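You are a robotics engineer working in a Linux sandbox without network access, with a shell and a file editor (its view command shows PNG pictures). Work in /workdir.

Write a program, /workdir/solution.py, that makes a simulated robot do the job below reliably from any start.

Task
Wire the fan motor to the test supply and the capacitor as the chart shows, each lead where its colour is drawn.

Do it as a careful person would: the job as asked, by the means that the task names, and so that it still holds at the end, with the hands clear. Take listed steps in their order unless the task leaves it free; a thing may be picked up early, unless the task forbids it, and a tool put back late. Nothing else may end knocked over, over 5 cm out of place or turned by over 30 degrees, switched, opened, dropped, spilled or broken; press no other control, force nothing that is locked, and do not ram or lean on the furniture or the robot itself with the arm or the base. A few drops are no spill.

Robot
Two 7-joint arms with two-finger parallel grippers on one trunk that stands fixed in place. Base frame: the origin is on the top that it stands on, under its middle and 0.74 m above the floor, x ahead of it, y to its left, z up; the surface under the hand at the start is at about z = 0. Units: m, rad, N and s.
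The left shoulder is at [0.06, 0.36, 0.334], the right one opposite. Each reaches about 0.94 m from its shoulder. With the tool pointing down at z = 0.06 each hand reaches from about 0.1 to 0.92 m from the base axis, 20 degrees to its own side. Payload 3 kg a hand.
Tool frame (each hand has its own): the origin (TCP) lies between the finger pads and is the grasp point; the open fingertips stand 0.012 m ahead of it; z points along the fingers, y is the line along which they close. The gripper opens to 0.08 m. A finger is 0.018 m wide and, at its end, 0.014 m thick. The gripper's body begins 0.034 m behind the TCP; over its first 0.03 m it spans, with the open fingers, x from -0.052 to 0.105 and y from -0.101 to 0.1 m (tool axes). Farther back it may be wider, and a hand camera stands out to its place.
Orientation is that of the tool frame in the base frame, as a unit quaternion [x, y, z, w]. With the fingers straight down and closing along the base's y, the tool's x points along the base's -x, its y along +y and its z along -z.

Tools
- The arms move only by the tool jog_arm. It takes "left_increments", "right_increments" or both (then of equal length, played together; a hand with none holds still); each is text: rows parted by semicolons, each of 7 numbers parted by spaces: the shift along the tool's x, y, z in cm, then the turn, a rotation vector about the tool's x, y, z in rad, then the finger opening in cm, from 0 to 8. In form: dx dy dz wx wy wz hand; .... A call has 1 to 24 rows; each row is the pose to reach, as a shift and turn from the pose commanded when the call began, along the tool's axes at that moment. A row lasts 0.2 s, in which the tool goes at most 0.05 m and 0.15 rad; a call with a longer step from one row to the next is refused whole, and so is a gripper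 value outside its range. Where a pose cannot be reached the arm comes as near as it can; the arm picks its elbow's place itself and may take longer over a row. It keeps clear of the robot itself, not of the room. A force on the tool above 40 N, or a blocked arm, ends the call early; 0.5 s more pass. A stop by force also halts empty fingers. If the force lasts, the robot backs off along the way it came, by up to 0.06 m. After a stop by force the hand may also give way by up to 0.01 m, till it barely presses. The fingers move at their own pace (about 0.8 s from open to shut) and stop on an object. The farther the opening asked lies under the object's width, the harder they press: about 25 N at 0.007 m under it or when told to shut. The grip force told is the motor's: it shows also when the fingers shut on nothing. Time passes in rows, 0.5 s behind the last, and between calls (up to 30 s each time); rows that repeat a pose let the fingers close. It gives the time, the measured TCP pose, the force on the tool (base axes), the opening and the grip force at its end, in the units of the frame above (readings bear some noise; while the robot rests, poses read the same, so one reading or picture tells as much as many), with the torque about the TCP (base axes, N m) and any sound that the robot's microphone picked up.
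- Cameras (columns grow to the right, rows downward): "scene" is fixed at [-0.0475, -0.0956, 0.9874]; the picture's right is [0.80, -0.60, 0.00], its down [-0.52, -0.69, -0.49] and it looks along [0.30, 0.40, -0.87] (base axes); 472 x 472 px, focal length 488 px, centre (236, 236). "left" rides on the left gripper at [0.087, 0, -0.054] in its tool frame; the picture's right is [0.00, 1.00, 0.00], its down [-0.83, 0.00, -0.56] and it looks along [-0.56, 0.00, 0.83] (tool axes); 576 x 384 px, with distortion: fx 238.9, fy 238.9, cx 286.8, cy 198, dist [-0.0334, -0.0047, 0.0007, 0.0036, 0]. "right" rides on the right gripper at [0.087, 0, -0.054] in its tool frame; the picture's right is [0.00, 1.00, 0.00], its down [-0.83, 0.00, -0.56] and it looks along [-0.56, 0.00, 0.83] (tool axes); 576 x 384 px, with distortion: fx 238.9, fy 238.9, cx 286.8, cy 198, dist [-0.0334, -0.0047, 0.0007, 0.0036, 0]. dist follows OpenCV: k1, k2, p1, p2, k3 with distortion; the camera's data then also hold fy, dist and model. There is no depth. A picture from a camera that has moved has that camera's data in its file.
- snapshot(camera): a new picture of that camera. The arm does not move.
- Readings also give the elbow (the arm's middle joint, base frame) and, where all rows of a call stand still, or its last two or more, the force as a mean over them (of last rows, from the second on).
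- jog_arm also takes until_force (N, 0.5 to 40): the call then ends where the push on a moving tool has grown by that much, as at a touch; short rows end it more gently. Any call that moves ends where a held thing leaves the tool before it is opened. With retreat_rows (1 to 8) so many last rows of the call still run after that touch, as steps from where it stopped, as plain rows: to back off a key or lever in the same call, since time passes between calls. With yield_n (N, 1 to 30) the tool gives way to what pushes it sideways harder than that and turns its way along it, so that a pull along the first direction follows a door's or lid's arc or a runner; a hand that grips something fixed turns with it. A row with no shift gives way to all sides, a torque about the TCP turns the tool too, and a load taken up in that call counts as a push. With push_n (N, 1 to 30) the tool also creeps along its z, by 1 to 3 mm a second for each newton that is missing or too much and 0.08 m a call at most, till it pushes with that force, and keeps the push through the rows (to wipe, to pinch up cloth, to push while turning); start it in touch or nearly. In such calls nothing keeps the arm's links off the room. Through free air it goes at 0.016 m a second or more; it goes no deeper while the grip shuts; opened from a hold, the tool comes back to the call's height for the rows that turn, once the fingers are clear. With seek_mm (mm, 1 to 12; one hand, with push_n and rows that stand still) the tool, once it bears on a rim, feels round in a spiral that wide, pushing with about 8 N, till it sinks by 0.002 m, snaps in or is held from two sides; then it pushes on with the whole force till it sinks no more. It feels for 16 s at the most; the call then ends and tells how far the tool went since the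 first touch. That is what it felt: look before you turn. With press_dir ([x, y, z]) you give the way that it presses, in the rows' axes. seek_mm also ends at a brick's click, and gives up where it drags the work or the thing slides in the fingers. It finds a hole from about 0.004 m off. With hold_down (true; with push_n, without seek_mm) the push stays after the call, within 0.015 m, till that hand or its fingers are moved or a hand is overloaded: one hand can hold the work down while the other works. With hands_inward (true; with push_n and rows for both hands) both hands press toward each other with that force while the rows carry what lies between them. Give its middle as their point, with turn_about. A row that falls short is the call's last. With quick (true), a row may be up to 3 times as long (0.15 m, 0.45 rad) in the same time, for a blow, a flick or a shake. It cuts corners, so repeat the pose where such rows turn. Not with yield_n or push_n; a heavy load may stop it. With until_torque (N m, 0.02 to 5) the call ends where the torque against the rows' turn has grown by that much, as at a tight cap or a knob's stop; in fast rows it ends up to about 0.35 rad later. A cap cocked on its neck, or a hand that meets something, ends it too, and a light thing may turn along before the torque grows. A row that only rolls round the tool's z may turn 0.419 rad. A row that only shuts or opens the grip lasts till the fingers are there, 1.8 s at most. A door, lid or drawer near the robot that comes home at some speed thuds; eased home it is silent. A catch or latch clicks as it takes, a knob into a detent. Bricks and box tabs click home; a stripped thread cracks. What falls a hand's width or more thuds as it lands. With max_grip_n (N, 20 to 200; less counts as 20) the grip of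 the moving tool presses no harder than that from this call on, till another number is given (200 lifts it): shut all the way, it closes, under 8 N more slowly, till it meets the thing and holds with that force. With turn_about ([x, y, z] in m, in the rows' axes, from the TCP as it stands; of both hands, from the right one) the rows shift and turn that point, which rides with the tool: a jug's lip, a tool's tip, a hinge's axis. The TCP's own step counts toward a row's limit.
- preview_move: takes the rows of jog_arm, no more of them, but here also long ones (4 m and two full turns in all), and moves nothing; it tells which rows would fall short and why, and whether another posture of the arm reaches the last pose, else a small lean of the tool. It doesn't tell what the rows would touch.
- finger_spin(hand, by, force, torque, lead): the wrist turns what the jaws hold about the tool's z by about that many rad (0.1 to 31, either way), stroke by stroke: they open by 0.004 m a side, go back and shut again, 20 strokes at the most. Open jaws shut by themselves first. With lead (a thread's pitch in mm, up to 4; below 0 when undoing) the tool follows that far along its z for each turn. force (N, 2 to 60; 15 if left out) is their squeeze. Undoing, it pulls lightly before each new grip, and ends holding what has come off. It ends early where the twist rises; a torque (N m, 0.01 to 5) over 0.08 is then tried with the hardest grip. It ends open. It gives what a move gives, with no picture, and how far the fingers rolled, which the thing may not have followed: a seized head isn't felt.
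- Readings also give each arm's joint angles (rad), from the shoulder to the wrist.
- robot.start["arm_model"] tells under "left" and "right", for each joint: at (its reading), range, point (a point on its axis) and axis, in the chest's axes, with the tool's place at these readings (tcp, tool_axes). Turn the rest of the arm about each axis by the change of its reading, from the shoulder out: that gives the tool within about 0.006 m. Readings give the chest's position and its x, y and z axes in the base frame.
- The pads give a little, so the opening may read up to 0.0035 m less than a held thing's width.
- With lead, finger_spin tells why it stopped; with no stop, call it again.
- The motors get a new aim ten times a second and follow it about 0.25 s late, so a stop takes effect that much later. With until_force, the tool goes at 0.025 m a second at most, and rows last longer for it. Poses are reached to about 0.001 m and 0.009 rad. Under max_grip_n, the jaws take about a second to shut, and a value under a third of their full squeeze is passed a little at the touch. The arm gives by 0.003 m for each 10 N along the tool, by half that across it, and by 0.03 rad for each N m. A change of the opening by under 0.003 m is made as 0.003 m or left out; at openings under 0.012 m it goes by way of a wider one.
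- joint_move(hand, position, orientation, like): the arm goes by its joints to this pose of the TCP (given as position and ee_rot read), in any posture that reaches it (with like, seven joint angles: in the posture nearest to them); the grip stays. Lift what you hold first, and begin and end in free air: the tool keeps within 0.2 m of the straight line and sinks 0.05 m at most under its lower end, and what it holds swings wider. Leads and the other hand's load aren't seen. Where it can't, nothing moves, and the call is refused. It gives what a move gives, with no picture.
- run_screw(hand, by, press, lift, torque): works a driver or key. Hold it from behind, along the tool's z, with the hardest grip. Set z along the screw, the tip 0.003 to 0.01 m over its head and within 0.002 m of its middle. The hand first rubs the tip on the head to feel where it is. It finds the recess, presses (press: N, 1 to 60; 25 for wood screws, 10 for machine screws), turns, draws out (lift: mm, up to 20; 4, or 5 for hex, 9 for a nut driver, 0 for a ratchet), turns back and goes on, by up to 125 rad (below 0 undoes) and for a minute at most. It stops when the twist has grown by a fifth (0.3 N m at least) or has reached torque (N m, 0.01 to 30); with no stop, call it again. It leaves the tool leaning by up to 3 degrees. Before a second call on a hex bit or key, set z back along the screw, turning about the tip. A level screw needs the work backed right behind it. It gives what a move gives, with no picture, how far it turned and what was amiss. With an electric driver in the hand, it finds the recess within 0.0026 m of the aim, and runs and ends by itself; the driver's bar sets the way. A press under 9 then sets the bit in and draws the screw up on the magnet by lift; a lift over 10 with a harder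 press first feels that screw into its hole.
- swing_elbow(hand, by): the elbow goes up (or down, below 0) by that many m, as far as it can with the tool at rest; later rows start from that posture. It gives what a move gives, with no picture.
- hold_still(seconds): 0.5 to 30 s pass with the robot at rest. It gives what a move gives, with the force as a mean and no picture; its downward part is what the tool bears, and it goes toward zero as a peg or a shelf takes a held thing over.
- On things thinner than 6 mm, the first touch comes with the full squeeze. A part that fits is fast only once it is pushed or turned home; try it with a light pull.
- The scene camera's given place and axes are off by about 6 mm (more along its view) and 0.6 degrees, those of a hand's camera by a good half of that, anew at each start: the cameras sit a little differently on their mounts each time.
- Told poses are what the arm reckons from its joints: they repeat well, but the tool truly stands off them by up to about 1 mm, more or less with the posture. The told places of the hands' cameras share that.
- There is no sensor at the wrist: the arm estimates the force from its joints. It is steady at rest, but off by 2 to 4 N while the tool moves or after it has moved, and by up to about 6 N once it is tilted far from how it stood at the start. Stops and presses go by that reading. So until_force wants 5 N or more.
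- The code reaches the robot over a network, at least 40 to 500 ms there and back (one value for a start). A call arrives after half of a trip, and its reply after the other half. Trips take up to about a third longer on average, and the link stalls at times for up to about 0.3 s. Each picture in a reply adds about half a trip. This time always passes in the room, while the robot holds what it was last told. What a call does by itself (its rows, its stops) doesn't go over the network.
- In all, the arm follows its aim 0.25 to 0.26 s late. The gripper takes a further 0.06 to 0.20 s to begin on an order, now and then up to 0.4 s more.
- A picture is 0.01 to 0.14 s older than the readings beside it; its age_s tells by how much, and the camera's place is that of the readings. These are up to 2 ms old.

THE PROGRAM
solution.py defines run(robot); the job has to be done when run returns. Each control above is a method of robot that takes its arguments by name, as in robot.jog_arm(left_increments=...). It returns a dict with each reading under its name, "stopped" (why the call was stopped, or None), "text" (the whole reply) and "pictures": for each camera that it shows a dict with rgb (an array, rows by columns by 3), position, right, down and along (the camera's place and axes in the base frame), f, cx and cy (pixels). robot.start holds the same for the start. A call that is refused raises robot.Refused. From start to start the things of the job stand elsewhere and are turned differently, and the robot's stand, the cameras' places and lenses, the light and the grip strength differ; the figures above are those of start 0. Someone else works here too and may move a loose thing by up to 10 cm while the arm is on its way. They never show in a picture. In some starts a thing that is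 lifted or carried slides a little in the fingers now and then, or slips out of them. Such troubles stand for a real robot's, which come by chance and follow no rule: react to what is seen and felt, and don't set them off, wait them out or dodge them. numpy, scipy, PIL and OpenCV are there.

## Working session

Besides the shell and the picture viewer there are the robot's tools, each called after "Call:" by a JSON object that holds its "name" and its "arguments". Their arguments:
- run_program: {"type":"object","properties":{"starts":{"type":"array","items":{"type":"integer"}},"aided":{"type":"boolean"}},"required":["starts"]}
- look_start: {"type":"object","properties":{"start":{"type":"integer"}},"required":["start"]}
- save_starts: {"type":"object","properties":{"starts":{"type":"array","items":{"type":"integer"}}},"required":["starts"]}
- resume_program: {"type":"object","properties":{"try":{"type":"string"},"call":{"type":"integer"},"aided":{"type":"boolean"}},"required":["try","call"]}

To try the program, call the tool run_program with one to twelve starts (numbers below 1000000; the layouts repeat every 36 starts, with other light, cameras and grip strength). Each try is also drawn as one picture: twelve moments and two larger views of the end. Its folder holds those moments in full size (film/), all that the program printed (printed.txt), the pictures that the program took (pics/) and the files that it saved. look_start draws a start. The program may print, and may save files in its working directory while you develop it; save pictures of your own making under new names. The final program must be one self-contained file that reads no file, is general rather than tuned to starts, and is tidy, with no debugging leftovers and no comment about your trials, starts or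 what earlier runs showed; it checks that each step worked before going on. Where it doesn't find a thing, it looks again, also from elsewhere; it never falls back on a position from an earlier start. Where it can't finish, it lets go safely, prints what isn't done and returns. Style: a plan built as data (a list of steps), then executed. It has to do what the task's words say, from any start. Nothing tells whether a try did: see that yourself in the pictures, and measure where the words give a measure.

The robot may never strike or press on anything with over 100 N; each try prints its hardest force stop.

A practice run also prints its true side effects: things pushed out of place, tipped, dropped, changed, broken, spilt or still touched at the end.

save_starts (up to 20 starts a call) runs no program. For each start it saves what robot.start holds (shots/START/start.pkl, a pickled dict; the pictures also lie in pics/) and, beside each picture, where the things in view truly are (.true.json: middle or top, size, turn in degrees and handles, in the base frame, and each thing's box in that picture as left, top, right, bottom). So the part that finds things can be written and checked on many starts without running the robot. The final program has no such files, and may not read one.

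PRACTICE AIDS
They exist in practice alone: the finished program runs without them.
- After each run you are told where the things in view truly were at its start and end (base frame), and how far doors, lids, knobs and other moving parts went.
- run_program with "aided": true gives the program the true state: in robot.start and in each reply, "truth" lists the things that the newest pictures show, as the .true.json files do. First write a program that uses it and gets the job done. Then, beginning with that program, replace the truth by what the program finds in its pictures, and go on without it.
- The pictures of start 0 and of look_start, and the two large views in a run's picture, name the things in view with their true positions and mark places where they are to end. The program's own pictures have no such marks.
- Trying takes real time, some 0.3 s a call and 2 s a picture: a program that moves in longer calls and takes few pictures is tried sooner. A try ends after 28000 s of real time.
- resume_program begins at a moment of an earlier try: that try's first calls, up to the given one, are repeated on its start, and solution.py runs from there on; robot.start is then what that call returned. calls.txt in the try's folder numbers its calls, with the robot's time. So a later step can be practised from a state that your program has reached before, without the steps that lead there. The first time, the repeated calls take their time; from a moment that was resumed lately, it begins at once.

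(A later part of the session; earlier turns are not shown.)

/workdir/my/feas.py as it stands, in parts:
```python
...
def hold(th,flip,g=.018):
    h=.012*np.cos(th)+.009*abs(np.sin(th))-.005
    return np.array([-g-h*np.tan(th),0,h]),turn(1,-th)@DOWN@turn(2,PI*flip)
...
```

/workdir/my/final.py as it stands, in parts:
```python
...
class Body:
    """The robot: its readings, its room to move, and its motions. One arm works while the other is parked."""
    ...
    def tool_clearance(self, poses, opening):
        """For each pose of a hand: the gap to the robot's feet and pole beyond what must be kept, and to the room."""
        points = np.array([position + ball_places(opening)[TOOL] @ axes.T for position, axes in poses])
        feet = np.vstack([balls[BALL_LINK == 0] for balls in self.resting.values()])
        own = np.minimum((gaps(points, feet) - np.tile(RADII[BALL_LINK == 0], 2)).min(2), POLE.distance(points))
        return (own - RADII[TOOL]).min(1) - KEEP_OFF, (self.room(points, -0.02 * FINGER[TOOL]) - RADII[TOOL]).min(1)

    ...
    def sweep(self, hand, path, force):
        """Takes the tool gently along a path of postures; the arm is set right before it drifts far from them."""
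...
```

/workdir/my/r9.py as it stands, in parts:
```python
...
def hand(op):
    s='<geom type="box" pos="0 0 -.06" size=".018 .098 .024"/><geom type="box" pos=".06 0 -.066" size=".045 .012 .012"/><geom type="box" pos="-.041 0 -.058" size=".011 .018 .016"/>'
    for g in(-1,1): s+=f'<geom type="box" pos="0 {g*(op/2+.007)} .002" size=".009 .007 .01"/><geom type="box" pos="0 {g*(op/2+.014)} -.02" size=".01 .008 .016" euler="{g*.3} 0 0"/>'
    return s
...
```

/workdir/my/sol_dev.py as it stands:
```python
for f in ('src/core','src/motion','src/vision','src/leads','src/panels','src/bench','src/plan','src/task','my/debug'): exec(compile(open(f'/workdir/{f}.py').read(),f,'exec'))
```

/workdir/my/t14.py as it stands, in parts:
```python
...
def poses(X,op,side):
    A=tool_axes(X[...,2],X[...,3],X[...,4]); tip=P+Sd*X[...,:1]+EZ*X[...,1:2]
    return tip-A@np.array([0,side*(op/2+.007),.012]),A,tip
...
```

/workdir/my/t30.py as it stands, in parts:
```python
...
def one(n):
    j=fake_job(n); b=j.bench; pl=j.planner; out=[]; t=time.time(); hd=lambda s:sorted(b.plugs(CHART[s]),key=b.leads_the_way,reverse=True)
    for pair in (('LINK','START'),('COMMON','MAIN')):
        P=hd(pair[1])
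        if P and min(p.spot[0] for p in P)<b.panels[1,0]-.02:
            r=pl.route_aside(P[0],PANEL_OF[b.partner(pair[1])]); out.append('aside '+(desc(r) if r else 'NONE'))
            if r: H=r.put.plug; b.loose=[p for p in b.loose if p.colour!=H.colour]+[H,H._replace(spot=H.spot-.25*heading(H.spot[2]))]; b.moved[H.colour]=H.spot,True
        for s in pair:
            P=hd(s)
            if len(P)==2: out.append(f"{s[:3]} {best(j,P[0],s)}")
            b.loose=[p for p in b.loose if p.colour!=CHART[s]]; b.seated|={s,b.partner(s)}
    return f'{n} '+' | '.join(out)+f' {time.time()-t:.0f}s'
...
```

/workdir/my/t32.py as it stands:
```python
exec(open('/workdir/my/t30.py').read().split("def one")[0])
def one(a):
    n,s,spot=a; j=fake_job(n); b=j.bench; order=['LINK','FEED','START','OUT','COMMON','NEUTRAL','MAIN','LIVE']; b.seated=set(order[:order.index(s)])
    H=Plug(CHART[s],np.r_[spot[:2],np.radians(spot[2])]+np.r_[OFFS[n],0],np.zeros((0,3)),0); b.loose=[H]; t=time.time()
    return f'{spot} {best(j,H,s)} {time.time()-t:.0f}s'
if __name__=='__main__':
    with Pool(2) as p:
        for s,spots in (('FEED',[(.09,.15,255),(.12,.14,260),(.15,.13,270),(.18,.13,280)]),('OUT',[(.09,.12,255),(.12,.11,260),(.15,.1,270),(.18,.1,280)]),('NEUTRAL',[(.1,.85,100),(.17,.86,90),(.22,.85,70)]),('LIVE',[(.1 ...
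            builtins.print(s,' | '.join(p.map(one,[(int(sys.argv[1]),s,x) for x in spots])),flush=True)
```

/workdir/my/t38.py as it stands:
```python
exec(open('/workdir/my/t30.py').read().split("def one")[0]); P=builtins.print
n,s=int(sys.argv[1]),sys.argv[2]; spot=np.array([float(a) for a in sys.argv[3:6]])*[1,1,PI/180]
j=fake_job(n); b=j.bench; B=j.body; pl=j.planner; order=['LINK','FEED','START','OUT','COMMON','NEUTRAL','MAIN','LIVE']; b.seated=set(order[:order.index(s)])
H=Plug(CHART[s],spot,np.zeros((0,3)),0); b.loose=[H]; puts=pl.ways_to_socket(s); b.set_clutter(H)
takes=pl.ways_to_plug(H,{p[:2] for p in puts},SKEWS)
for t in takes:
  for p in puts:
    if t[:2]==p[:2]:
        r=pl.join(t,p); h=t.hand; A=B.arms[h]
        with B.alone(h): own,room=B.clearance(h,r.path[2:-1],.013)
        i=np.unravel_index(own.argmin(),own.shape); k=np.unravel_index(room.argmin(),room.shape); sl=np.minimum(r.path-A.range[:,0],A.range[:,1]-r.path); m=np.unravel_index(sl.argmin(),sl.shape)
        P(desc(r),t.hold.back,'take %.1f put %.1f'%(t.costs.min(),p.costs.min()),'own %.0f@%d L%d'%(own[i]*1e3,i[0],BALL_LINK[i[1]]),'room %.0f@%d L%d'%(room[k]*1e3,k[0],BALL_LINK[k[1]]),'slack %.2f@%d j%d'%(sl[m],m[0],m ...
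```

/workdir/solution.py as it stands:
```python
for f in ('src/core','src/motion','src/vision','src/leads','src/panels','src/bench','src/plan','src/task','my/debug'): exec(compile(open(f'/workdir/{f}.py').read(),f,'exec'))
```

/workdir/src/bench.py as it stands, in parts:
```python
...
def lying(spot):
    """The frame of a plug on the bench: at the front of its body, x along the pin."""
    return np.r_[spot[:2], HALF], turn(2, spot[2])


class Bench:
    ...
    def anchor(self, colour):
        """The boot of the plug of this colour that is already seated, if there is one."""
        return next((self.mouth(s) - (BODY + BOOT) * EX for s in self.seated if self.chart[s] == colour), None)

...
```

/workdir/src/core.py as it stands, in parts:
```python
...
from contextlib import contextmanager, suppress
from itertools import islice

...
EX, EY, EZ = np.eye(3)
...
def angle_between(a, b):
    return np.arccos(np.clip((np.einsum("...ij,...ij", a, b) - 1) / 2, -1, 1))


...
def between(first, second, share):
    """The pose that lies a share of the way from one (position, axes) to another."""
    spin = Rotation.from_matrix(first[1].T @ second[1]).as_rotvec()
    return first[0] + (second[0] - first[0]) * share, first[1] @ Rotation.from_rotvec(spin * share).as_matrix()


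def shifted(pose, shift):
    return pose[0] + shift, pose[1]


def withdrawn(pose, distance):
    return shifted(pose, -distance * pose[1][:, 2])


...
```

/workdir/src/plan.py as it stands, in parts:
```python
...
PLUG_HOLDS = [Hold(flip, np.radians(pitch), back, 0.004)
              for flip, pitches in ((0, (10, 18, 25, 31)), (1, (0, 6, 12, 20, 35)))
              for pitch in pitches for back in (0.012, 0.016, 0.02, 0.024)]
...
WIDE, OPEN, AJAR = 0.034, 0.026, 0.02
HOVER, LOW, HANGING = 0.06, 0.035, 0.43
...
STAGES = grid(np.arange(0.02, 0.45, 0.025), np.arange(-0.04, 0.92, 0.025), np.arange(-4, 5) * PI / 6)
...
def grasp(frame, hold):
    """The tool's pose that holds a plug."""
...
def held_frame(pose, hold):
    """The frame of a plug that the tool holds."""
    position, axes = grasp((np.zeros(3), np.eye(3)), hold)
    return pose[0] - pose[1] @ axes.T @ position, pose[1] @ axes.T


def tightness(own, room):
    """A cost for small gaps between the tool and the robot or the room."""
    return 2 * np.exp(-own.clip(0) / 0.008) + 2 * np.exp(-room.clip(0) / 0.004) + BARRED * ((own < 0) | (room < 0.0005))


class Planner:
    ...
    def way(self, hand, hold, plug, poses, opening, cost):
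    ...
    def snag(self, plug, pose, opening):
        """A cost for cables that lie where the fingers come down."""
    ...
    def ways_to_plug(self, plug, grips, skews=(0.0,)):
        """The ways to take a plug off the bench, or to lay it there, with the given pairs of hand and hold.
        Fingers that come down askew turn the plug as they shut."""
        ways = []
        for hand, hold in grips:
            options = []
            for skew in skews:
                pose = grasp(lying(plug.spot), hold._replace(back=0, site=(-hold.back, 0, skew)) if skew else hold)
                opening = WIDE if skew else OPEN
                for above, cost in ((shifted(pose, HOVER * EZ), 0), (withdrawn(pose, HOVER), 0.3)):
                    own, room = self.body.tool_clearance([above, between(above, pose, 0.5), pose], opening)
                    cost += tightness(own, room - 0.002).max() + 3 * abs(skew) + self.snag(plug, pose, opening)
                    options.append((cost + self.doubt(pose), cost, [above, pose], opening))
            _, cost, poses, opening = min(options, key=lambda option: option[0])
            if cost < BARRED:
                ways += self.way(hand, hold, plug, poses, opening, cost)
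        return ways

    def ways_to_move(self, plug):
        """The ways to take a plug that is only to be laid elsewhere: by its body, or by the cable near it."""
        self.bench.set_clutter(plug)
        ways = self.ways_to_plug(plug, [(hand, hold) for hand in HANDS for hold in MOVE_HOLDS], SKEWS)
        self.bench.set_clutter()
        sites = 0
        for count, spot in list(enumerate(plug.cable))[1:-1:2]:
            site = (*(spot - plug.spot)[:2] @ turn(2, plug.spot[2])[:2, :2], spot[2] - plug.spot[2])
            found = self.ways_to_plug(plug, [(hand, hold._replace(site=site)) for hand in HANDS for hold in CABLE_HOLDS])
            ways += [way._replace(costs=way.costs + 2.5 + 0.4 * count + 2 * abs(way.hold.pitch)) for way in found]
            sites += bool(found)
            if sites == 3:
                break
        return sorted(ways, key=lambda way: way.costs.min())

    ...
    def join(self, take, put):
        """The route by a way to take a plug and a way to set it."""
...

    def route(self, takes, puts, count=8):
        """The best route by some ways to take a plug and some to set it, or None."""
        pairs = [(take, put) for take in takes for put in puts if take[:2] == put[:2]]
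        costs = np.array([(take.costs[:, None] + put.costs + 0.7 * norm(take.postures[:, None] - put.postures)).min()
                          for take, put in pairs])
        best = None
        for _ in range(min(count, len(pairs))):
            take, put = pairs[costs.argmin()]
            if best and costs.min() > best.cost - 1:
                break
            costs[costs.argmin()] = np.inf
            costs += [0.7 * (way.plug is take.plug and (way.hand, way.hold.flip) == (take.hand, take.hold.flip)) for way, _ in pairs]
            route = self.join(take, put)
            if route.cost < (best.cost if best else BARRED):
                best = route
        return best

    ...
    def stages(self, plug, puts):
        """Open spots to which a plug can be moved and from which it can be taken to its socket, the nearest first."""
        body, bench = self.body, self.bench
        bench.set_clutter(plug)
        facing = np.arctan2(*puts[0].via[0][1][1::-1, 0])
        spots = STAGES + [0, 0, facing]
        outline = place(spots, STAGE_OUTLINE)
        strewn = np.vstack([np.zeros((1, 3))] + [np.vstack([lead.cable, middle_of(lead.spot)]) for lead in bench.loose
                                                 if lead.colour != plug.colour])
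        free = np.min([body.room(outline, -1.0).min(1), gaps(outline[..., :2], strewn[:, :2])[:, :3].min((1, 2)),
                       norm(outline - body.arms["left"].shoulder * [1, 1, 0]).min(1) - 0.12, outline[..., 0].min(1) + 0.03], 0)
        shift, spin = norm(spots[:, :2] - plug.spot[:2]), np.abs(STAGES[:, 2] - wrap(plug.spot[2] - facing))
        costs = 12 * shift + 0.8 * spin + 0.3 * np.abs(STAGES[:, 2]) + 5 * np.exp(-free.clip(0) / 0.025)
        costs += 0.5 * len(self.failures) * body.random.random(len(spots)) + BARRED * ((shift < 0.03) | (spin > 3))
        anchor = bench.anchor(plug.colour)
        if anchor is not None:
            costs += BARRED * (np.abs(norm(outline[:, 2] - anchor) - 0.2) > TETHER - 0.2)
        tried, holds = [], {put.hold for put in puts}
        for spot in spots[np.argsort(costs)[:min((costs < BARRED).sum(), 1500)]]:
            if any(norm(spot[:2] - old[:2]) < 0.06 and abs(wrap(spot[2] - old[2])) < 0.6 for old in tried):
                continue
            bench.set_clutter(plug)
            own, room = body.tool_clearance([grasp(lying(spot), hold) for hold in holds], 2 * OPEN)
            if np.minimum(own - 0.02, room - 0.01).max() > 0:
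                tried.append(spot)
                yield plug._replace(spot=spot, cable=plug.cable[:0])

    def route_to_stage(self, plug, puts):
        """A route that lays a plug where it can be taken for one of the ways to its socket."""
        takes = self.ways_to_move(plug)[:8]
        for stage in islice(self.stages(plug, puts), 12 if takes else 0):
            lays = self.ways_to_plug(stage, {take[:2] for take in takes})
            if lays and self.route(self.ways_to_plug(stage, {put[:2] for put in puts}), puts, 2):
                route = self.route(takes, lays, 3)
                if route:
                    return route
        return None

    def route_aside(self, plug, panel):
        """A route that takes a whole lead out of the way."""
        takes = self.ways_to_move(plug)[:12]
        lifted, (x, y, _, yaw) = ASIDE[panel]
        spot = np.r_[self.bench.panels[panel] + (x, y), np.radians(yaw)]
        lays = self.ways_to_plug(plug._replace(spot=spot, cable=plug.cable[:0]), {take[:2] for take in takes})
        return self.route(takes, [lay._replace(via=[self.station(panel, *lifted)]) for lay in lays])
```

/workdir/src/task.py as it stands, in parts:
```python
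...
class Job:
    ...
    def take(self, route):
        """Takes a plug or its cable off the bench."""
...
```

```bash
cd /workdir; cat > my/why.py <<'E'
_crowd=Body.crowding; LAST={}
def _c(self,hand,paths,free,leeway):
    o=_crowd(self,hand,paths,free,leeway); LAST['m']=o[0]; return o
Body.crowding=_c
def why():
    m=LAST['m']; i,k=np.unravel_index(m.argmax(),m.shape); nb=len(BALLS)
    what=f'own L{BALL_LINK[k]}b{k}' if k<nb else f'room L{BALL_LINK[k-nb]}b{k-nb}' if k<2*nb else f'leeway{k-2*nb}' if k<2*nb+4 else f'joint{(k-2*nb-4)%7+1}'
    return f'{what} {m[i,k]:.1f}@{i}/{len(m)}'
E
sed -i "1a exec(open('/workdir/my/why.py').read())" my/t38.py; sed -i "s/,len(r.path),'q7'/,why(),'q7'/" my/t38.py; cat >> my/t38.py <<'E'
P('puts',' '.join(f"{w.hand[0]}{w.hold.flip}/{np.degrees(w.hold.pitch):.0f}/{np.degrees(Rotation.from_matrix(held_frame(w.poses[-1],w.hold)[1]).as_rotvec()[0]):.0f}/{w.hold.back*1e3:.0f}:{w.costs.min():.1f}" for w in puts))
al=pl.ways_to_plug(H,[(h,k) for h in HANDS for k in PLUG_HOLDS],SKEWS)
P('takes',' '.join(f"{w.hand[0]}{w.hold.flip}/{np.degrees(w.hold.pitch):.0f}/{w.hold.back*1e3:.0f}{'s'*(w.opening==WIDE)}:{w.costs.min():.1f}" for w in al))
E
OMP_NUM_THREADS=1 python my/t38.py 6 FEED .143 .144 -97
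```

```text
r1/0/-20:113 0.024 take 1.9 put 6.8 own 18@4 L8 room 19@4 L8 slack 0.19@17 j2 step 0.17 own L5b34 3.2@21/38 q7 [ 0.68 -1.18]
puts l0/18/20/16:2.4 r0/25/30/16:1.8 l0/10/10/24:2.1 r0/10/10/24:3.7 r1/35/40/16:2.2 r0/31/30/16:2.1 l0/10/20/20:1.8 r0/10/20/20:3.7 r0/18/30/24:2.1 r1/35/30/12:3.2 r0/31/40/20:2.6 l1/20/40/24:5.0 r1/20/40/24:2.5 r1/0/-20/24:6.8 r0/25/40/24:3.0
takes l0/10/12:5.1 l1/0/12:0.5 l1/0/16:0.5 l1/0/20:0.6 l1/0/24:0.7 l1/6/12:0.6 l1/6/16:0.7 l1/6/20:0.8 l1/6/24:1.0 r0/10/12:4.9 r1/0/12:1.5 r1/0/16:1.6 r1/0/20:1.7 r1/0/24:1.9 r1/6/12:2.8 r1/6/16:3.2 r1/6/20:3.6 r1/6/24:4.1
```

```bash
cd /workdir; sed -i 's/((0, (10, 18, 25, 31)), (1, (0, 6, 12, 20, 35)))/((0, (0, 5, 10, 18, 25, 31)), (1, (0, 6, 12, 20, 35)))/' src/plan.py; export OMP_NUM_THREADS=1; time python my/t38.py 6 FEED .143 .144 -97; python my/t38.py 6 FEED .11 .15 -102 | grep -v "^puts\|^takes"
```

```text
r0/0/-10:121 0.024 take 2.0 put 5.3 own 19@5 L8 room 18@11 L8 slack 0.31@17 j7 step 1.18 own L5b34 1.1@18/38 q7 [-2.64  1.77]
l0/5/10:110 0.024 take 0.9 put 2.1 own 17@8 L6 room 19@6 L8 slack 0.03@0 j5 step 0.22 joint5 2.8@0/38 q7 [-3.32 -1.78]
l0/5/20:109 0.024 take 0.9 put 2.5 own 18@10 L8 room 20@5 L8 slack 0.03@0 j5 step 0.24 joint5 2.7@0/38 q7 [-3.32 -1.59]
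r0/5/0:122 0.024 take 3.7 put 4.5 own 17@13 L8 room 17@12 L8 slack 0.55@17 j7 step 1.25 own L6b37 1.8@0/38 q7 [-2.67  1.52]
r0/5/10:119 0.024 take 3.7 put 3.0 own 19@10 L8 room 18@9 L8 slack 0.69@17 j7 step 1.10 own L6b37 1.8@0/38 q7 [-2.8   1.39]
r1/0/-20:113 0.024 take 1.9 put 6.8 own 18@4 L8 room 19@4 L8 slack 0.19@17 j2 step 0.17 own L5b34 3.2@21/38 q7 [ 0.68 -1.18]
puts l0/18/20/16:2.4 r0/25/30/16:1.8 l0/10/10/24:2.1 r0/10/10/24:3.7 r1/35/40/16:2.2 r0/31/30/16:2.1 l0/10/20/20:1.8 r0/10/20/20:3.7 r0/18/30/24:2.1 r1/35/30/12:3.2 r0/31/40/20:2.6 r0/5/0/24:4.5 l0/5/10/24:2.1 r0/5/10/24:3.0 l1/20/40/24:5.0 r1/20/40/24:2.5 l0/5/20/24:2.5 r1/0/-20/24:6.8 r0/25/40/24:3.0 r0/0/-10/24:5.3
takes l0/0/12:0.5 l0/0/16:0.6 l0/0/20:0.7 l0/0/24:0.8 l0/5/12:0.6 l0/5/16:0.7 l0/5/20:0.8 l0/5/24:0.9 l0/10/12:5.1 l1/0/12:0.5 l1/0/16:0.5 l1/0/20:0.6 l1/0/24:0.7 l1/6/12:0.6 l1/6/16:0.7 l1/6/20:0.8 l1/6/24:1.0 r0/0/12:1.5 r0/0/16:1.6 r0/0/20:1.8 r0/0/24:2.0 r0/5/12:2.5 r0/5/16:2.8 r0/5/20:3.2 r0/5/24:3.7 r0/10/12:4.9 r1/0/12:1.5 r1/0/16:1.6 r1/0/20:1.7 r1/0/24:1.9 r1/6/12:2.8 r1/6/16:3.2 r1/6/20:3.6 r1/6/24:4.1
r0/0/-10:124 0.024 take 5.5 put 5.3 own 19@5 L8 room 18@11 L8 slack 0.30@17 j7 step 1.18 own L6b37 2.9@0/38 q7 [-2.34  1.77]
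r1/0/-20:116 0.024 take 4.4 put 6.8 own 18@5 L8 room 20@11 L8 slack 0.19@18 j2 step 0.17 own L5b34 3.2@22/40 q7 [ 0.86 -1.18]
l0/5/10:115 0.024 take 2.9 put 2.1 own 17@9 L6 room 20@4 L8 slack -0.03@0 j5 step 0.24 joint5 4.3@0/38 q7 [-3.35 -1.78]
l0/5/20:114 0.024 take 2.9 put 2.5 own 18@11 L8 room 20@6 L8 slack -0.03@0 j5 step 0.21 joint5 4.2@0/40 q7 [-3.35 -1.61]
real	0m7.729s
user	0m7.388s
sys	0m0.212s
```

```bash
cd /workdir; python - <<'E'
def sub(f,a,b):
    s=open(f).read(); assert s.count(a)==1,(f,a,s.count(a)); open(f,'w').write(s.replace(a,b))
s=open('src/plan.py').read()
a=s.index('        ways = []\n        for hand, hold in grips:'); b=s.index('    def ways_to_move(')
s=s[:a]+'''        ways = []
        for (hand, hold), skew in product(grips, skews):
            pose = grasp(lying(plug.spot), hold._replace(back=0, site=(-hold.back, 0, skew)) if skew else hold)
            opening = WIDE if skew else OPEN
            starts = (shifted(pose, HOVER * EZ), withdrawn(pose, HOVER))
            own, room = self.body.tool_clearance([between(start, pose, share) for start in starts for share in (0, 0.5, 1)], opening)
            costs = tightness(own, room - 0.002).reshape(2, 3).max(1) + (0, 0.3) + 4 * abs(skew) + self.snag(plug, pose, opening)
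            if costs.min() < BARRED:
                ways += self.way(hand, hold, plug, [starts[costs.argmin()], pose], opening, costs.min())
        return ways

'''+s[b:]
open('src/plan.py','w').write(s)
sub('src/core.py','from itertools import islice','from itertools import islice, product')
sub('src/plan.py','''            costs += [0.7 * (way.plug is take.plug and (way.hand, way.hold.flip) == (take.hand, take.hold.flip)) for way, _ in pairs]
            route = self.join(take, put)
''','''            route = self.join(take, put)
            alike = [way.hand == take.hand and angle_between(way.poses[1][1], take.poses[1][1]) < 0.3 for way, _ in pairs]
            costs += np.multiply(alike, 0.7 if route.cost < BARRED else 2)
''')
sub('src/plan.py','def route(self, takes, puts, count=8)','def route(self, takes, puts, count=10)')
sub('src/plan.py','costs = 12 * shift + 0.8 * spin','costs = 12 * shift + (0.8 if anchor is None else 2) * spin')
sub('src/plan.py','''        anchor = bench.anchor(plug.colour)
        if anchor is not None:
            costs += BARRED''','''        if anchor is not None:
            costs += BARRED''')
sub('src/plan.py','''        spots = STAGES + [0, 0, facing]''','''        spots, anchor = STAGES + [0, 0, facing], bench.anchor(plug.colour)''')
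sub('src/plan.py','takes = self.ways_to_move(plug)[:8]','takes = self.ways_to_move(plug)[:14]')
sub('src/plan.py','takes = self.ways_to_move(plug)[:12]','takes = self.ways_to_move(plug)[:20]')
E
export OMP_NUM_THREADS=1; time python my/t32.py 6; time python my/t32.py 2
```

```text
FEED (0.09, 0.15, 255) STAGE r0/-20:6 6s | (0.12, 0.14, 260) STAGE r1/0:4 16s | (0.15, 0.13, 270) r1/20/40s:9 6s | (0.18, 0.13, 280) r1/20/40s:10 8s
OUT (0.09, 0.12, 255) l1/0/40:8 9s | (0.12, 0.11, 260) r1/6/30:5 5s | (0.15, 0.1, 270) r1/6/30:5 5s | (0.18, 0.1, 280) r1/6/20:5 6s
NEUTRAL (0.1, 0.85, 100) l1/35/0:1 2s | (0.17, 0.86, 90) l1/35/0:1 2s | (0.22, 0.85, 70) l0/31/0:2 1s
LIVE (0.1, 0.82, 100) l1/20/-40:2 2s | (0.17, 0.83, 90) l1/20/-40:2 2s | (0.22, 0.82, 70) l1/20/-40:3 2s
FEED (0.09, 0.15, 255) r0/25/30s:8 5s | (0.12, 0.14, 260) r0/25/30s:7 4s | (0.15, 0.13, 270) r1/0/-20:6 6s | (0.18, 0.13, 280) l0/10/10s:8 4s
OUT (0.09, 0.12, 255) r0/10/30:7 6s | (0.12, 0.11, 260) r1/20/20:5 6s | (0.15, 0.1, 270) r1/12/20:4 5s | (0.18, 0.1, 280) l0/5/10:5 4s
NEUTRAL (0.1, 0.85, 100) l1/35/-10:2 2s | (0.17, 0.86, 90) l1/35/-10:2 2s | (0.22, 0.85, 70) l1/20/0:3 2s
LIVE (0.1, 0.82, 100) l1/20/0:2 2s | (0.17, 0.83, 90) l1/20/0:2 2s | (0.22, 0.82, 70) l1/20/-40:3 2s
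real	0m42.525s
user	1m10.397s
sys	0m1.366s

real	0m28.090s
user	0m47.763s
sys	0m1.274s
```

```bash
cd /workdir; export OMP_NUM_THREADS=1; sed -i "s/r=pl.route_aside(P\[0\],PANEL_OF\[b.partner(pair\[1\])\]);/r=next(filter(None,(pl.route_aside(x,PANEL_OF[b.partner(pair[1])]) for x in P)),None);/" my/t30.py; timeout 570 python my/t30.py 0 1 2 7 9 11 12 13 14 15 16 17 18 19 20 21 22 23 24 25 26 28 30 31 33 34 35
```

```text
0 aside l1/15c:11 | LIN l1/20/-20:10 | STA r1/0/20:9 | MAI l0/10/-10:4 21s
1 LIN STAGE r0/20:7 | STA r1/0/20s:11 | aside l0/20:1 | COM l1/20/-10:3 | MAI l0/18/-10:5 37s
2 aside l1/20:2 | STA r1/0/40:8 | COM l0/31/-40:5 10s
7 LIN l1/20/-20s:11 | STA r1/0/20:9 27s
9 MAI l0/10/-10:4 2s
11 LIN r1/0/30:12 | STA r1/0/40:8 | MAI l0/5/-10s:10 9s
12 LIN l1/35/-30s:14 | STA r1/0/20:10 | MAI l0/10/-10:4 31s
13 STA r1/0/20:9 | COM l1/20/-10:3 | MAI STAGE l0/0c:4 9s
14 STA r1/0/20:9 | COM l1/20/-10:3 | MAI l0/10/-10:4 9s
15 LIN l1/20/-20:9 | STA r1/0/20s:12 28s
16 aside l1/40s:6 | LIN l1/20/-30s:17 | STA r1/0/20:9 | aside l1/20:1 | COM l1/20/-10:3 | MAI l0/18/-10:5 40s
17 LIN l1/20/-20s:14 | COM l1/20/-10:3 | MAI l0/10/-10:4 30s
18 LIN l1/20/-20:9 | STA r1/0/20:9 | COM l1/20/-10:3 | MAI l0/10/-10:4 35s
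19 LIN l1/20/-30:16 | STA r1/0/20:9 | COM l1/20/-10:3 | MAI l0/10/-10:4 18s
20 COM l1/20/-10:3 | MAI l0/10/-10:4 5s
21 STA r1/0/20:9 | aside l0/20:1 | COM l1/20/-10:3 | MAI l0/18/-10:5 9s
22 STA r1/0/20:9 | aside l0/20:1 | MAI l0/18/-10:5 9s
23 LIN l1/20/-20:10 | STA STAGE l0/20:1 | MAI l0/10/-10:4 23s
24 LIN l1/20/-20:13 | STA r1/0/20:9 | MAI l0/10/-10:4 28s
25 COM l0/31/-20s:8 | MAI l0/5/-10s:10 15s
26 LIN STAGE l0/15c:8 | STA r1/0/20s:12 | MAI l0/10/-10:4 17s
28 LIN l1/35/-30:11 | STA r1/0/20:9 | COM l1/35/-10:3 | MAI l0/10/-10:5 36s
30 LIN l1/20/-20:9 | STA r1/0/20:9 | MAI l0/10/-10:4 31s
31 LIN l1/35/-30s:14 | STA r1/0/20:10 | MAI l0/18/-10:5 19s
33 aside l1/40:3 | STA r1/0/20:9 | aside l1/40s:4 | COM l1/20/-10:3 | MAI l0/18/-10:5 13s
34 STA r1/0/20:9 | COM l1/35/-10:4 | MAI l0/18/-10:5 9s
35 LIN l1/35/-30s:17 | STA r1/0/20:9 | COM l1/20/-10:3 | MAI l0/10/-10:4 12s
```

```bash
cd /workdir; echo "PATIENCE=1700" >> my/debug.py; cp my/sol_dev.py solution.py
```

```text
(no output)
```

Call:
{"name": "run_program", "arguments": {"starts": [0,1,2,11,13,16], "aided": true}}

```text
start 0: the program ran to its end; ended at 905 s after 333 calls; force stops 0; side effects: none; picture: runs/040_start0/film.png
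truly, at the start (base frame, m): red patch lead middle [0.27, 0.87, 0.003]; red plug middle [0.258, 0.757, 0.007], turned -173.0 degrees; red plug middle [0.31, 0.764, 0.007], turned -173.0 degrees; yellow patch lead middle [0.097, -0.016, 0.003]; yellow plug middle [0.117, 0.096, 0.007], turned -23.0 degrees; yellow plug middle [0.165, 0.076, 0.007], turned -23.0 degrees; blue patch lead middle [0.25, 0.132, 0.003]; blue plug middle [0.178, 0.214, 0.007], turned 37.0 degrees; blue plug middle [0.219, 0.245, 0.007], turned 37.0 degrees
truly, at the end (base frame, m): black patch lead middle [0.141, 0.587, 0.019]; black plug middle [0.248, 0.55, 0.042], turned -90.0 degrees; black plug middle [0.248, 0.625, 0.042], turned -90.0 degrees; red patch lead middle [0.145, 0.585, 0.023]; red plug middle [0.248, 0.51, 0.042], turned -90.0 degrees; red plug middle [0.248, 0.665, 0.042], turned -90.0 degrees; yellow patch lead middle [0.221, 0.357, 0.022]; yellow plug middle [0.248, 0.245, 0.042], turned -91.0 degrees; yellow plug middle [0.248, 0.47, 0.042], turned -90.0 degrees; blue patch lead middle [0.169, 0.318, 0.021]; blue plug middle [0.248, 0.205, 0.042], turned 89.0 degrees; blue plug middle [0.248, 0.43, 0.042], turned -90.0 degrees
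All four leads are plugged in as the chart shows.

start 1: the program ran to its end; ended at 1275 s after 494 calls; force stops 0; side effects: rt yellow lead is still touched; picture: runs/040_start1/film.png
truly, at the start (base frame, m): black patch lead middle [0.101, 0.829, 0.003]; black plug middle [0.025, 0.738, 0.007], turned 157.0 degrees; black plug middle [0.117, 0.707, 0.007], turned 173.0 degrees; red patch lead middle [0.125, 0.795, 0.004]; red plug middle [0.184, 0.69, 0.007], turned -141.0 degrees; red plug middle [0.217, 0.736, 0.007], turned -139.0 degrees; yellow patch lead middle [0.171, 0.14, 0.003]; yellow plug middle [0.088, 0.217, 0.007], turned 34.0 degrees; yellow plug middle [0.131, 0.246, 0.007], turned 34.0 degrees; blue patch lead middle [0.378, -0.011, 0.003]; blue plug middle [0.298, 0.071, 0.007], turned 31.0 degrees; blue plug middle [0.342, 0.098, 0.007], turned 31.0 degrees
truly, at the end (base frame, m): black patch lead middle [0.202, 0.619, 0.022]; black plug middle [0.248, 0.55, 0.042], turned 90.0 degrees; black plug middle [0.248, 0.625, 0.042], turned 90.0 degrees; red patch lead middle [0.148, 0.596, 0.027]; red plug middle [0.248, 0.51, 0.042], turned 90.0 degrees; red plug middle [0.248, 0.665, 0.042], turned -90.0 degrees; yellow patch lead middle [0.173, 0.362, 0.061]; yellow plug middle [0.248, 0.245, 0.042], turned -90.0 degrees; yellow plug middle [0.248, 0.47, 0.042], turned -91.0 degrees; blue patch lead middle [0.177, 0.315, 0.049]; blue plug middle [0.248, 0.205, 0.042], turned 90.0 degrees; blue plug middle [0.248, 0.43, 0.042], turned -90.0 degrees
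the fingers did not get down to the yellow lead
the hand did not get before START
the plug did not snap into MAIN
All four leads are plugged in as the chart shows.

start 2: the program ran to its end; ended at 1758 s after 738 calls; force stops 4, the hardest at 59 N; side effects: none; picture: runs/040_start2/film.png
truly, at the start (base frame, m): black patch lead middle [0.085, 0.726, 0.003]; black plug middle [0.12, 0.618, 0.007], turned -149.0 degrees; black plug middle [0.164, 0.644, 0.007], turned -149.0 degrees; red patch lead middle [0.332, 0.803, 0.003]; red plug middle [0.394, 0.707, 0.007], turned -160.0 degrees; yellow patch lead middle [0.116, -0.057, 0.003]; yellow plug middle [0.147, 0.053, 0.007], turned -3.0 degrees; blue patch lead middle [0.201, -0.024, 0.003]; blue plug middle [0.192, 0.09, 0.007], turned -9.0 degrees; blue plug middle [0.244, 0.082, 0.007], turned -9.0 degrees
truly, at the end (base frame, m): black patch lead middle [0.141, 0.532, 0.019]; black plug middle [0.248, 0.5, 0.042], turned -90.0 degrees; black plug middle [0.248, 0.575, 0.042], turned -90.0 degrees; red patch lead middle [0.146, 0.532, 0.023]; red plug middle [0.248, 0.46, 0.042], turned 90.0 degrees; red plug middle [0.248, 0.615, 0.042], turned -90.0 degrees; yellow patch lead middle [0.201, 0.307, 0.015]; yellow plug middle [0.248, 0.195, 0.042], turned -90.0 degrees; yellow plug middle [0.248, 0.42, 0.042], turned -90.0 degrees; blue patch lead middle [0.194, 0.274, 0.026]; blue plug middle [0.247, 0.155, 0.042], turned -90.0 degrees; blue plug middle [0.248, 0.38, 0.042], turned -90.0 degrees
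the plug did not snap into START
the hand did not get before START
the right arm was stopped: stopped (right hand): the force on the tool passed its limit at 59 N (the readings are from after the stop); the commanded pose is now the measured one
the black lead is not where it was
the hand did not get before MAIN
the fingers did not get down to the red lead
the plug did not snap into MAIN
the plug did not snap into MAIN
All four leads are plugged in as the chart shows.

start 11: the program ran to its end; ended at 975 s after 262 calls; force stops 5, the hardest at 48 N; side effects: none; picture: runs/040_start11/film.png
truly, at the start (base frame, m): black patch lead middle [0.243, 0.85, 0.003]; red patch lead middle [0.392, 0.786, 0.003]; red plug middle [0.393, 0.672, 0.007], turned -166.0 degrees; red plug middle [0.443, 0.684, 0.007], turned -166.0 degrees; yellow patch lead middle [0.107, 0.019, 0.003]; yellow plug middle [0.053, 0.119, 0.007], turned 15.0 degrees; yellow plug middle [0.103, 0.133, 0.007], turned 16.0 degrees; blue patch lead middle [0.295, -0.067, 0.003]; blue plug middle [0.292, 0.047, 0.007], turned -12.0 degrees; blue plug middle [0.343, 0.037, 0.007], turned -12.0 degrees
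truly, at the end (base frame, m): red patch lead middle [0.392, 0.786, 0.003]; yellow patch lead middle [0.206, 0.094, 0.007]; yellow plug middle [0.228, -0.048, 0.007], turned 172.0 degrees; yellow plug middle [0.097, 0.154, 0.008], turned 15.0 degrees; blue patch lead middle [0.295, -0.067, 0.003]; blue plug middle [0.292, 0.047, 0.007], turned -12.0 degrees; blue plug middle [0.343, 0.037, 0.007], turned -12.0 degrees
the plug did not snap into LINK
the plug did not snap into LINK
the plug did not snap into LINK
the arm keeps running into something
Not wired: LIVE, NEUTRAL, COMMON, MAIN, LINK, START, FEED, OUT

start 13: the program ran to its end; ended at 1027 s after 431 calls; force stops 1, the hardest at 45 N; side effects: none; picture: runs/040_start13/film.png
truly, at the start (base frame, m): black patch lead middle [0.085, 0.79, 0.003]; black plug middle [0.11, 0.679, 0.007], turned -154.0 degrees; black plug middle [0.157, 0.701, 0.007], turned -154.0 degrees; red patch lead middle [0.47, 0.767, 0.003]; red plug middle [0.407, 0.673, 0.007], turned 160.0 degrees; red plug middle [0.455, 0.654, 0.007], turned 159.0 degrees; yellow patch lead middle [0.211, 0.138, 0.003]; blue patch lead middle [0.338, -0.029, 0.003]; blue plug middle [0.298, 0.077, 0.007], turned 8.0 degrees; blue plug middle [0.349, 0.084, 0.007], turned 8.0 degrees
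truly, at the end (base frame, m): black patch lead middle [0.147, 0.606, 0.029]; black plug middle [0.248, 0.625, 0.042], turned 90.0 degrees; black plug middle [0.248, 0.55, 0.042], turned -90.0 degrees; red patch lead middle [0.142, 0.589, 0.036]; red plug middle [0.248, 0.51, 0.042], turned -90.0 degrees; red plug middle [0.248, 0.665, 0.042], turned -90.0 degrees; yellow patch lead middle [0.215, 0.355, 0.025]; yellow plug middle [0.248, 0.245, 0.042], turned -90.0 degrees; yellow plug middle [0.248, 0.47, 0.042], turned -90.0 degrees; blue patch lead middle [0.203, 0.32, 0.018]; blue plug middle [0.248, 0.205, 0.042], turned -91.0 degrees; blue plug middle [0.248, 0.43, 0.042], turned -90.0 degrees
the plug did not snap into LIVE
All four leads are plugged in as the chart shows.

start 16: the program ran to its end; ended at 1749 s after 587 calls; force stops 2, the hardest at 56 N; side effects: none; picture: runs/040_start16/film.png
truly, at the start (base frame, m): black patch lead middle [0.086, 0.771, 0.003]; black plug middle [0.092, 0.657, 0.007], turned -164.0 degrees; black plug middle [0.142, 0.671, 0.007], turned -164.0 degrees; red patch lead middle [0.163, 0.825, 0.003]; red plug middle [0.193, 0.715, 0.007], turned -151.0 degrees; red plug middle [0.239, 0.74, 0.007], turned -151.0 degrees; yellow patch lead middle [0.148, 0.112, 0.003]; yellow plug middle [0.065, 0.192, 0.007], turned 26.0 degrees; yellow plug middle [0.112, 0.215, 0.007], turned 26.0 degrees; blue patch lead middle [0.232, 0.051, 0.003]; blue plug middle [0.159, 0.138, 0.007], turned 27.0 degrees; blue plug middle [0.205, 0.162, 0.007], turned 27.0 degrees
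truly, at the end (base frame, m): black patch lead middle [0.141, 0.588, 0.02]; black plug middle [0.248, 0.55, 0.042], turned -90.0 degrees; black plug middle [0.248, 0.625, 0.042], turned -90.0 degrees; red patch lead middle [0.195, 0.614, 0.042]; red plug middle [0.248, 0.51, 0.042], turned 90.0 degrees; red plug middle [0.248, 0.665, 0.042], turned 89.0 degrees; yellow patch lead middle [0.224, 0.355, 0.021]; yellow plug middle [0.248, 0.245, 0.042], turned -90.0 degrees; yellow plug middle [0.248, 0.47, 0.042], turned -90.0 degrees; blue patch lead middle [0.208, 0.324, 0.017]; blue plug middle [0.248, 0.205, 0.042], turned -91.0 degrees; blue plug middle [0.247, 0.43, 0.042], turned -90.0 degrees
the fingers did not get down to the yellow lead
the right arm was stopped: stopped (right hand): the force on the tool passed its limit at 56 N (the readings are from after the stop); the commanded pose is now the measured one
the plug did not snap into MAIN
the plug did not snap into MAIN
the plug did not snap into MAIN
All four leads are plugged in as the chart shows.
```

```bash
cd /workdir; ls -l --time-style=full-iso runs/040_start*/{cal.json,log.txt} | awk '{print substr($7,1,8),$9}'; cat > my/lg2.sh <<'E'
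#!/bin/bash
# very compact log
for d in /workdir/runs/$1; do echo "== $d"; grep -v "DBG   route\|DBG sweep.*None$\|DBG refused\|swing off\|^panels\|DBG note\|DBG aim\|inspect" $d/log.txt | sed 's/DBG //;s/stopped in row//;s/(\(left\|right\) hand): the force on the tool//;s/the commanded.*//;s/inhand//;s/  */ /g;s/ )\?: it sank.*/ sank/;s/ d\?)\?: the force on.*//;s/ w 0.012[0-9]//;s/ tilt 90//;s/ t [0-9]*\.[0-9]$//;s/-> socket/S/' | cut -c1-${2:-110} | awk '/^GO|^the|^end|^noway/{printf "\n%s", $0; next}{printf " |%s", $0}'; echo; done
E
bash my/lg2.sh "040_start11"; bash my/lg2.sh "040_start2"
```

```text
03:35:16 runs/040_start0/cal.json
03:55:15 runs/040_start0/log.txt
03:35:17 runs/040_start1/cal.json
04:13:54 runs/040_start1/log.txt
03:35:12 runs/040_start11/cal.json
03:56:47 runs/040_start11/log.txt
03:35:17 runs/040_start13/cal.json
03:56:31 runs/040_start13/log.txt
03:35:16 runs/040_start16/cal.json
04:11:31 runs/040_start16/log.txt
03:35:17 runs/040_start2/cal.json
04:13:34 runs/040_start2/log.txt
== /workdir/runs/040_start11

GO yellow(0.097,0.147,106) r1/0 S cost 12.4 t 69 snap 7 | grip [ 3.4 -0.1 1.3] | before [4.7 0.6 3.3] tilt 101 |seek LINK [-20.5 -0.1 -1.4] False [-7.9, 0.8, 4.6]  |push LINK [-6.7 1. -5.8] False [0.0, 1.0, 1.7] |push LINK [-4.4 2.2 -7.9] False [-29.5, 0.5, -0.3]  |KNOCK 4 passed its limit at 44 N (the reading [0.3089, 0.7841, 0.4595] [0.2356, 0.4184, 0.0396] |push LINK [-3.9 2.1 -8.2] False [-1.5, 1.4, -0.7]
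the plug did not snap into LINK
GO yellow(0.090,0.143,118) r1/0 S cost 16.7 t 300 snap 11 | grip [3.9 0.1 1.4] tilt 93 | before [3.4 0.2 3.6] tilt 100 |seek LINK [-20. 0.4 -1.6] False [-7.8, 0.3, 2.1]  |push LINK [-7.2 2.2 -6.5] False [-1.7, 0.9, 0.0] |KNOCK 11 passed its limit at 44 N (the readin [0.3071, 0.7844, 0.4599] [0.2324, 0.4197, 0.0411] |push LINK [-6.6 3. -7.2] False [-1.2, 0.4, 0.1] |KNOCK 11 passed its limit at 45 N (the readin [0.307, 0.7845, 0.4598] [0.233, 0.4202, 0.0407] |push LINK [-6. 3.5 -7.6] False [-2.1, 2.1, 1.1]
the plug did not snap into LINK
GO yellow(0.095,0.141,107) r1/0 S cost 20.3 t 534 snap 15 | grip [ 4. -0.6 1.3] | before [ 4.3 -0.3 4.1] tilt 102 |seek LINK [-20.2 -0.2 1.8] False [-8.7, 3.5, 2.3]  |push LINK [-6.7 1.6 -2.1] False [1.0, -0.1, 0.3] |push LINK [-5.4 2.1 -2.7] False [-29.3, -1.8, -0.4]  |KNOCK 3 passed its limit at 40 N (the reading [0.3069, 0.7847, 0.4598] [0.234, 0.4188, 0.0462] |push LINK [-5.1 2.4 -2.8] False [0.0, 2.1, 2.0]
the plug did not snap into LINK
GO yellow(0.099,0.141,105) r1/0 S cost 24.9 t 763 snap 19 | grip [ 5.2 -0.1 1.9] tilt 89 | before [5.3 0.9 5.2] tilt 103 |seek LINK [-21.6 -0.6 1.2] False [-8.8, 3.3, 2.4]  |push LINK [-3.2 -0. -2.9] False [-0.6, 0.3, 1.0] |push LINK [-1.8 0.6 -4.1] False [-24.5, -2.0, 0.6]  |KNOCK 5 passed its limit at 48 N (the reading [0.3072, 0.7846, 0.4599] [0.2404, 0.4175, 0.0437]
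the arm keeps running into something
end 975.3 [] |Not wired: LIVE, NEUTRAL, COMMON, MAIN, LINK, START, FEED, OUT
== /workdir/runs/040_start2

GO blue(0.245,0.093,82) l1/20 -> (0.481,0.065,60) cost 1.5 t 63 snap 7 | grip [2.6 1. 0. ] w 0.012
GO yellow(0.148,0.063,89) r1/0 skew S cost 12.3 t 131 snap 10 | grip [4.5 0.3 0.5] | before [ 4.8 0.2 -0.1] w 0.012 |seek LINK [-12. 0. 0.2] False [-1.2, 0.9, -2.1] sank |push LINK [-7.5 -0.4 0.5] True [-0.6, 0.2, -1.7]
GO yellow(0.135,0.096,-92) r1/0 S cost 6.0 t 234 snap 12 | grip [ 1.1 0. -0.3] w 0.012 | before [ 2.5 0.3 -0.7] |seek FEED [-7.5 0.4 0. ] False [-2.6, 0.8, 0.1] sank |push FEED [-2.6 -0.1 0. ] True [-0.4, -0.3, 0.4]
GO blue(0.476,0.072,84) r1/0 S cost 8.2 t 296 snap 14 | grip [ 4. -0.3 1.8] tilt 84 | before [4. 0.2 1.8] tilt 85 |seek START [-17.9 -0.7 1.6] False [-0.7, 0.9, -3.6] sank |push START [-17.9 -0.5 1.6] False [0.4, 0.7, -3.5] |push START [-17.6 -0.6 1.4] False [0.3, 0.3, -3.3] |push START [-17.5 -0.4 1.4] False [0.9, 0.9, -3.2]
the plug did not snap into START
GO blue(0.483,0.073,78) r1/0 S cost 10.0 t 473 snap 17 | grip [ 3.9 -1. 3.1] tilt 80 |before [-1.2 0.4 2.9] les: [0.614, 1.403, 1.154, 1.332, -1.351, 1.045, -1.255] |right_elbow: [0.2759, -0.1161, 0.3541] |right joints allow a turn about the tool's z of: [0.524, -0.698] |chest position: [0.0001, 0.0, 0.3341] |chest axes: [[1.0, 0.0, 0.0], [0.0, 1.0, 0.0001], [0.0, -0.0001, 1.0]] |head pan, tilt: [0.689, 1.157]
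the hand did not get before START
GO blue(0.480,0.072,63) r1/0 S cost 12.2 t 628 snap 21 | grip [ 4.6 -0.3 2.4] w 0.0166 | before [4.2 0.5 2.9] w 0.0165 |seek START [-12.2 0.9 -1.4] False [-0.7, -0.6, -1.7] sank |push START [-6.5 1.3 -1.8] True [-1.2, 1.5, -1.6] |KNOCK stopped passed its limit at 59 N (the readings are fro [0.3069, 0.7842, 0.4602] [0.2527, 0.3745, 0.1069]
the right arm was stopped: stopped passed its limit at 59 N (the readings are from after the stop); 
GO blue(0.150,0.061,-85) r1/12 S cost 4.1 t 791 snap 23 | grip [ 1.8 -0. 0.1] w 0.012 | before [ 2.9 0.8 -0.7] w 0.012 |seek OUT [-9.3 -1. 0.7] False [-2.8, -0.2, -1.9] sank |push OUT [-7.7 -1.2 0.6] False [-1.9, 0.4, -0.9] |push OUT [-4.7 -1. 0.5] True [-0.8, 1.2, -2.5]
GO black(0.123,0.610,-59) l0/31 S cost 5.2 t 860 snap 27
the black lead is not where it was
GO black(0.123,0.611,-59) l1/35 S cost 5.5 t 889 snap 30 | grip [ 1.4 -0. 0.5] | before [ 1.4 -0.9 0.1] |seek COMMON [-8.8 0.7 0.7] False [1.5, 0.2, 0.6] sank |push COMMON [-7.4 0.9 0.8] False [2.9, 0.5, 0.9] |push COMMON [-3.9 1. 0.8] True [2.7, 0.3, 2.4]
GO black(0.181,0.751,63) l1/35 S cost 2.2 t 981 snap 32 | grip [0.3 0.3 0.3] | before [ 0.8 0. -0.4] |seek NEUTRAL [-8.3 -0.3 0.6] False [2.1, 0.5, 2.6] sank |push NEUTRAL [-3.9 -0.3 0.3] True [0.9, 1.2, 2.4]
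GO red(0.349,0.679,-71) l0/5 skew S cost 14.3 t 1031 snap 34 | grip [2.7 0.1 0.1] |before [-1.2 -0.7 3.3] 0.3341] |chest axes: [[1.0, 0.0, 0.0], [0.0, 1.0, 0.0], [0.0, 0.0, 1.0]] |head pan, tilt: [0.689, 1.157] |stops so far: 1, the hardest at 59 N | 1 changed by as much as was asked; 
the hand did not get before MAIN
GO red(0.337,0.681,-97) l0/10 S cost 12.7 t 1188 snap 38 |down [ -0.7 -0.2 -10. ] [4.2, 2.4, 2.7] 5 changed by as much as was asked; 
the fingers did not get down to the red lead
GO red(0.339,0.680,-96) l0/5 S cost 19.4 t 1208 snap 41 | grip [-1. 0.6 2.6] tilt 80 | before [-0.9 -1.5 1.7] tilt 80 |seek MAIN [-14.5 2.2 3.3] False [-0.1, -2.0, -2.7] sank |push MAIN [-14.5 2.2 3.3] False [-0.3, -1.4, -2.1] |KNOCK 6 passed its limit at 47 N (the readings [0.2274, 0.461, 0.054] [0.494, -0.3605, 0.5963] |push MAIN [-14.4 2.2 3.3] False [0.8, -1.1, -2.4] |KNOCK 5 passed its limit at 42 N (the readings [0.2275, 0.461, 0.0541] [0.494, -0.3607, 0.5963] |push MAIN [-14.3 2.2 3.4] False [-1.0, -1.7, -3.7]
the plug did not snap into MAIN
GO red(0.350,0.683,-52) l1/40 -> (0.320,0.735,-60) cost 1.1 t 1379 snap 45 | grip [-0. 0.1 2.5] tilt 78
GO red(0.328,0.734,-25) l0/10 skew S cost 15.3 t 1420 snap 49 | grip [-1.8 -0. 2.7] tilt 75 | before [-1.4 -0.9 2.4] tilt 76 |seek MAIN [-14.4 2.2 4.1] False [0.3, -3.0, 0.6] sank |push MAIN [-14.4 2.2 4.1] False [1.8, -2.3, 1.7] |push MAIN [-14.4 2.2 4.1] False [2.7, -1.6, 2.5] |KNOCK 6 passed its limit at 44 N (the readings [0.2352, 0.4634, 0.0553] [0.494, -0.3611, 0.5962] |push MAIN [-14.3 2.2 4.2] False [1.8, -2.9, 0.2]
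the plug did not snap into MAIN
GO red(0.278,0.733,-29) l0/10 skew S cost 19.5 t 1588 snap 52 | grip [ 2.5 0.5 -0.3] | before [ 2.5 -1. -1.5] w 0.012 |seek MAIN [-5. 1. 0.9] True [2.7, -1.1, 2.3] sank |push MAIN [-5.1 1. 1. ] True [2.2, -0.5, 2.4]
GO red(0.173,0.722,72) l0/31 S cost 3.2 t 1691 snap 54 | grip [-0.2 -0.1 0.7] w 0.012 | before [ 0.4 -0.3 0.1] w 0.012 |seek LIVE [-7.3 -1.6 -0.1] False [0.4, 0.5, 1.7] sank |push LIVE [-2.4 -1.2 0.5] True [-0.5, -0.5, 0.8]
end 1757.5 ['COMMON', 'FEED', 'LINK', 'LIVE', 'MAIN', 'NEUTRAL', 'OUT', 'START'] |All four leads are plugged in as the chart shows.
```

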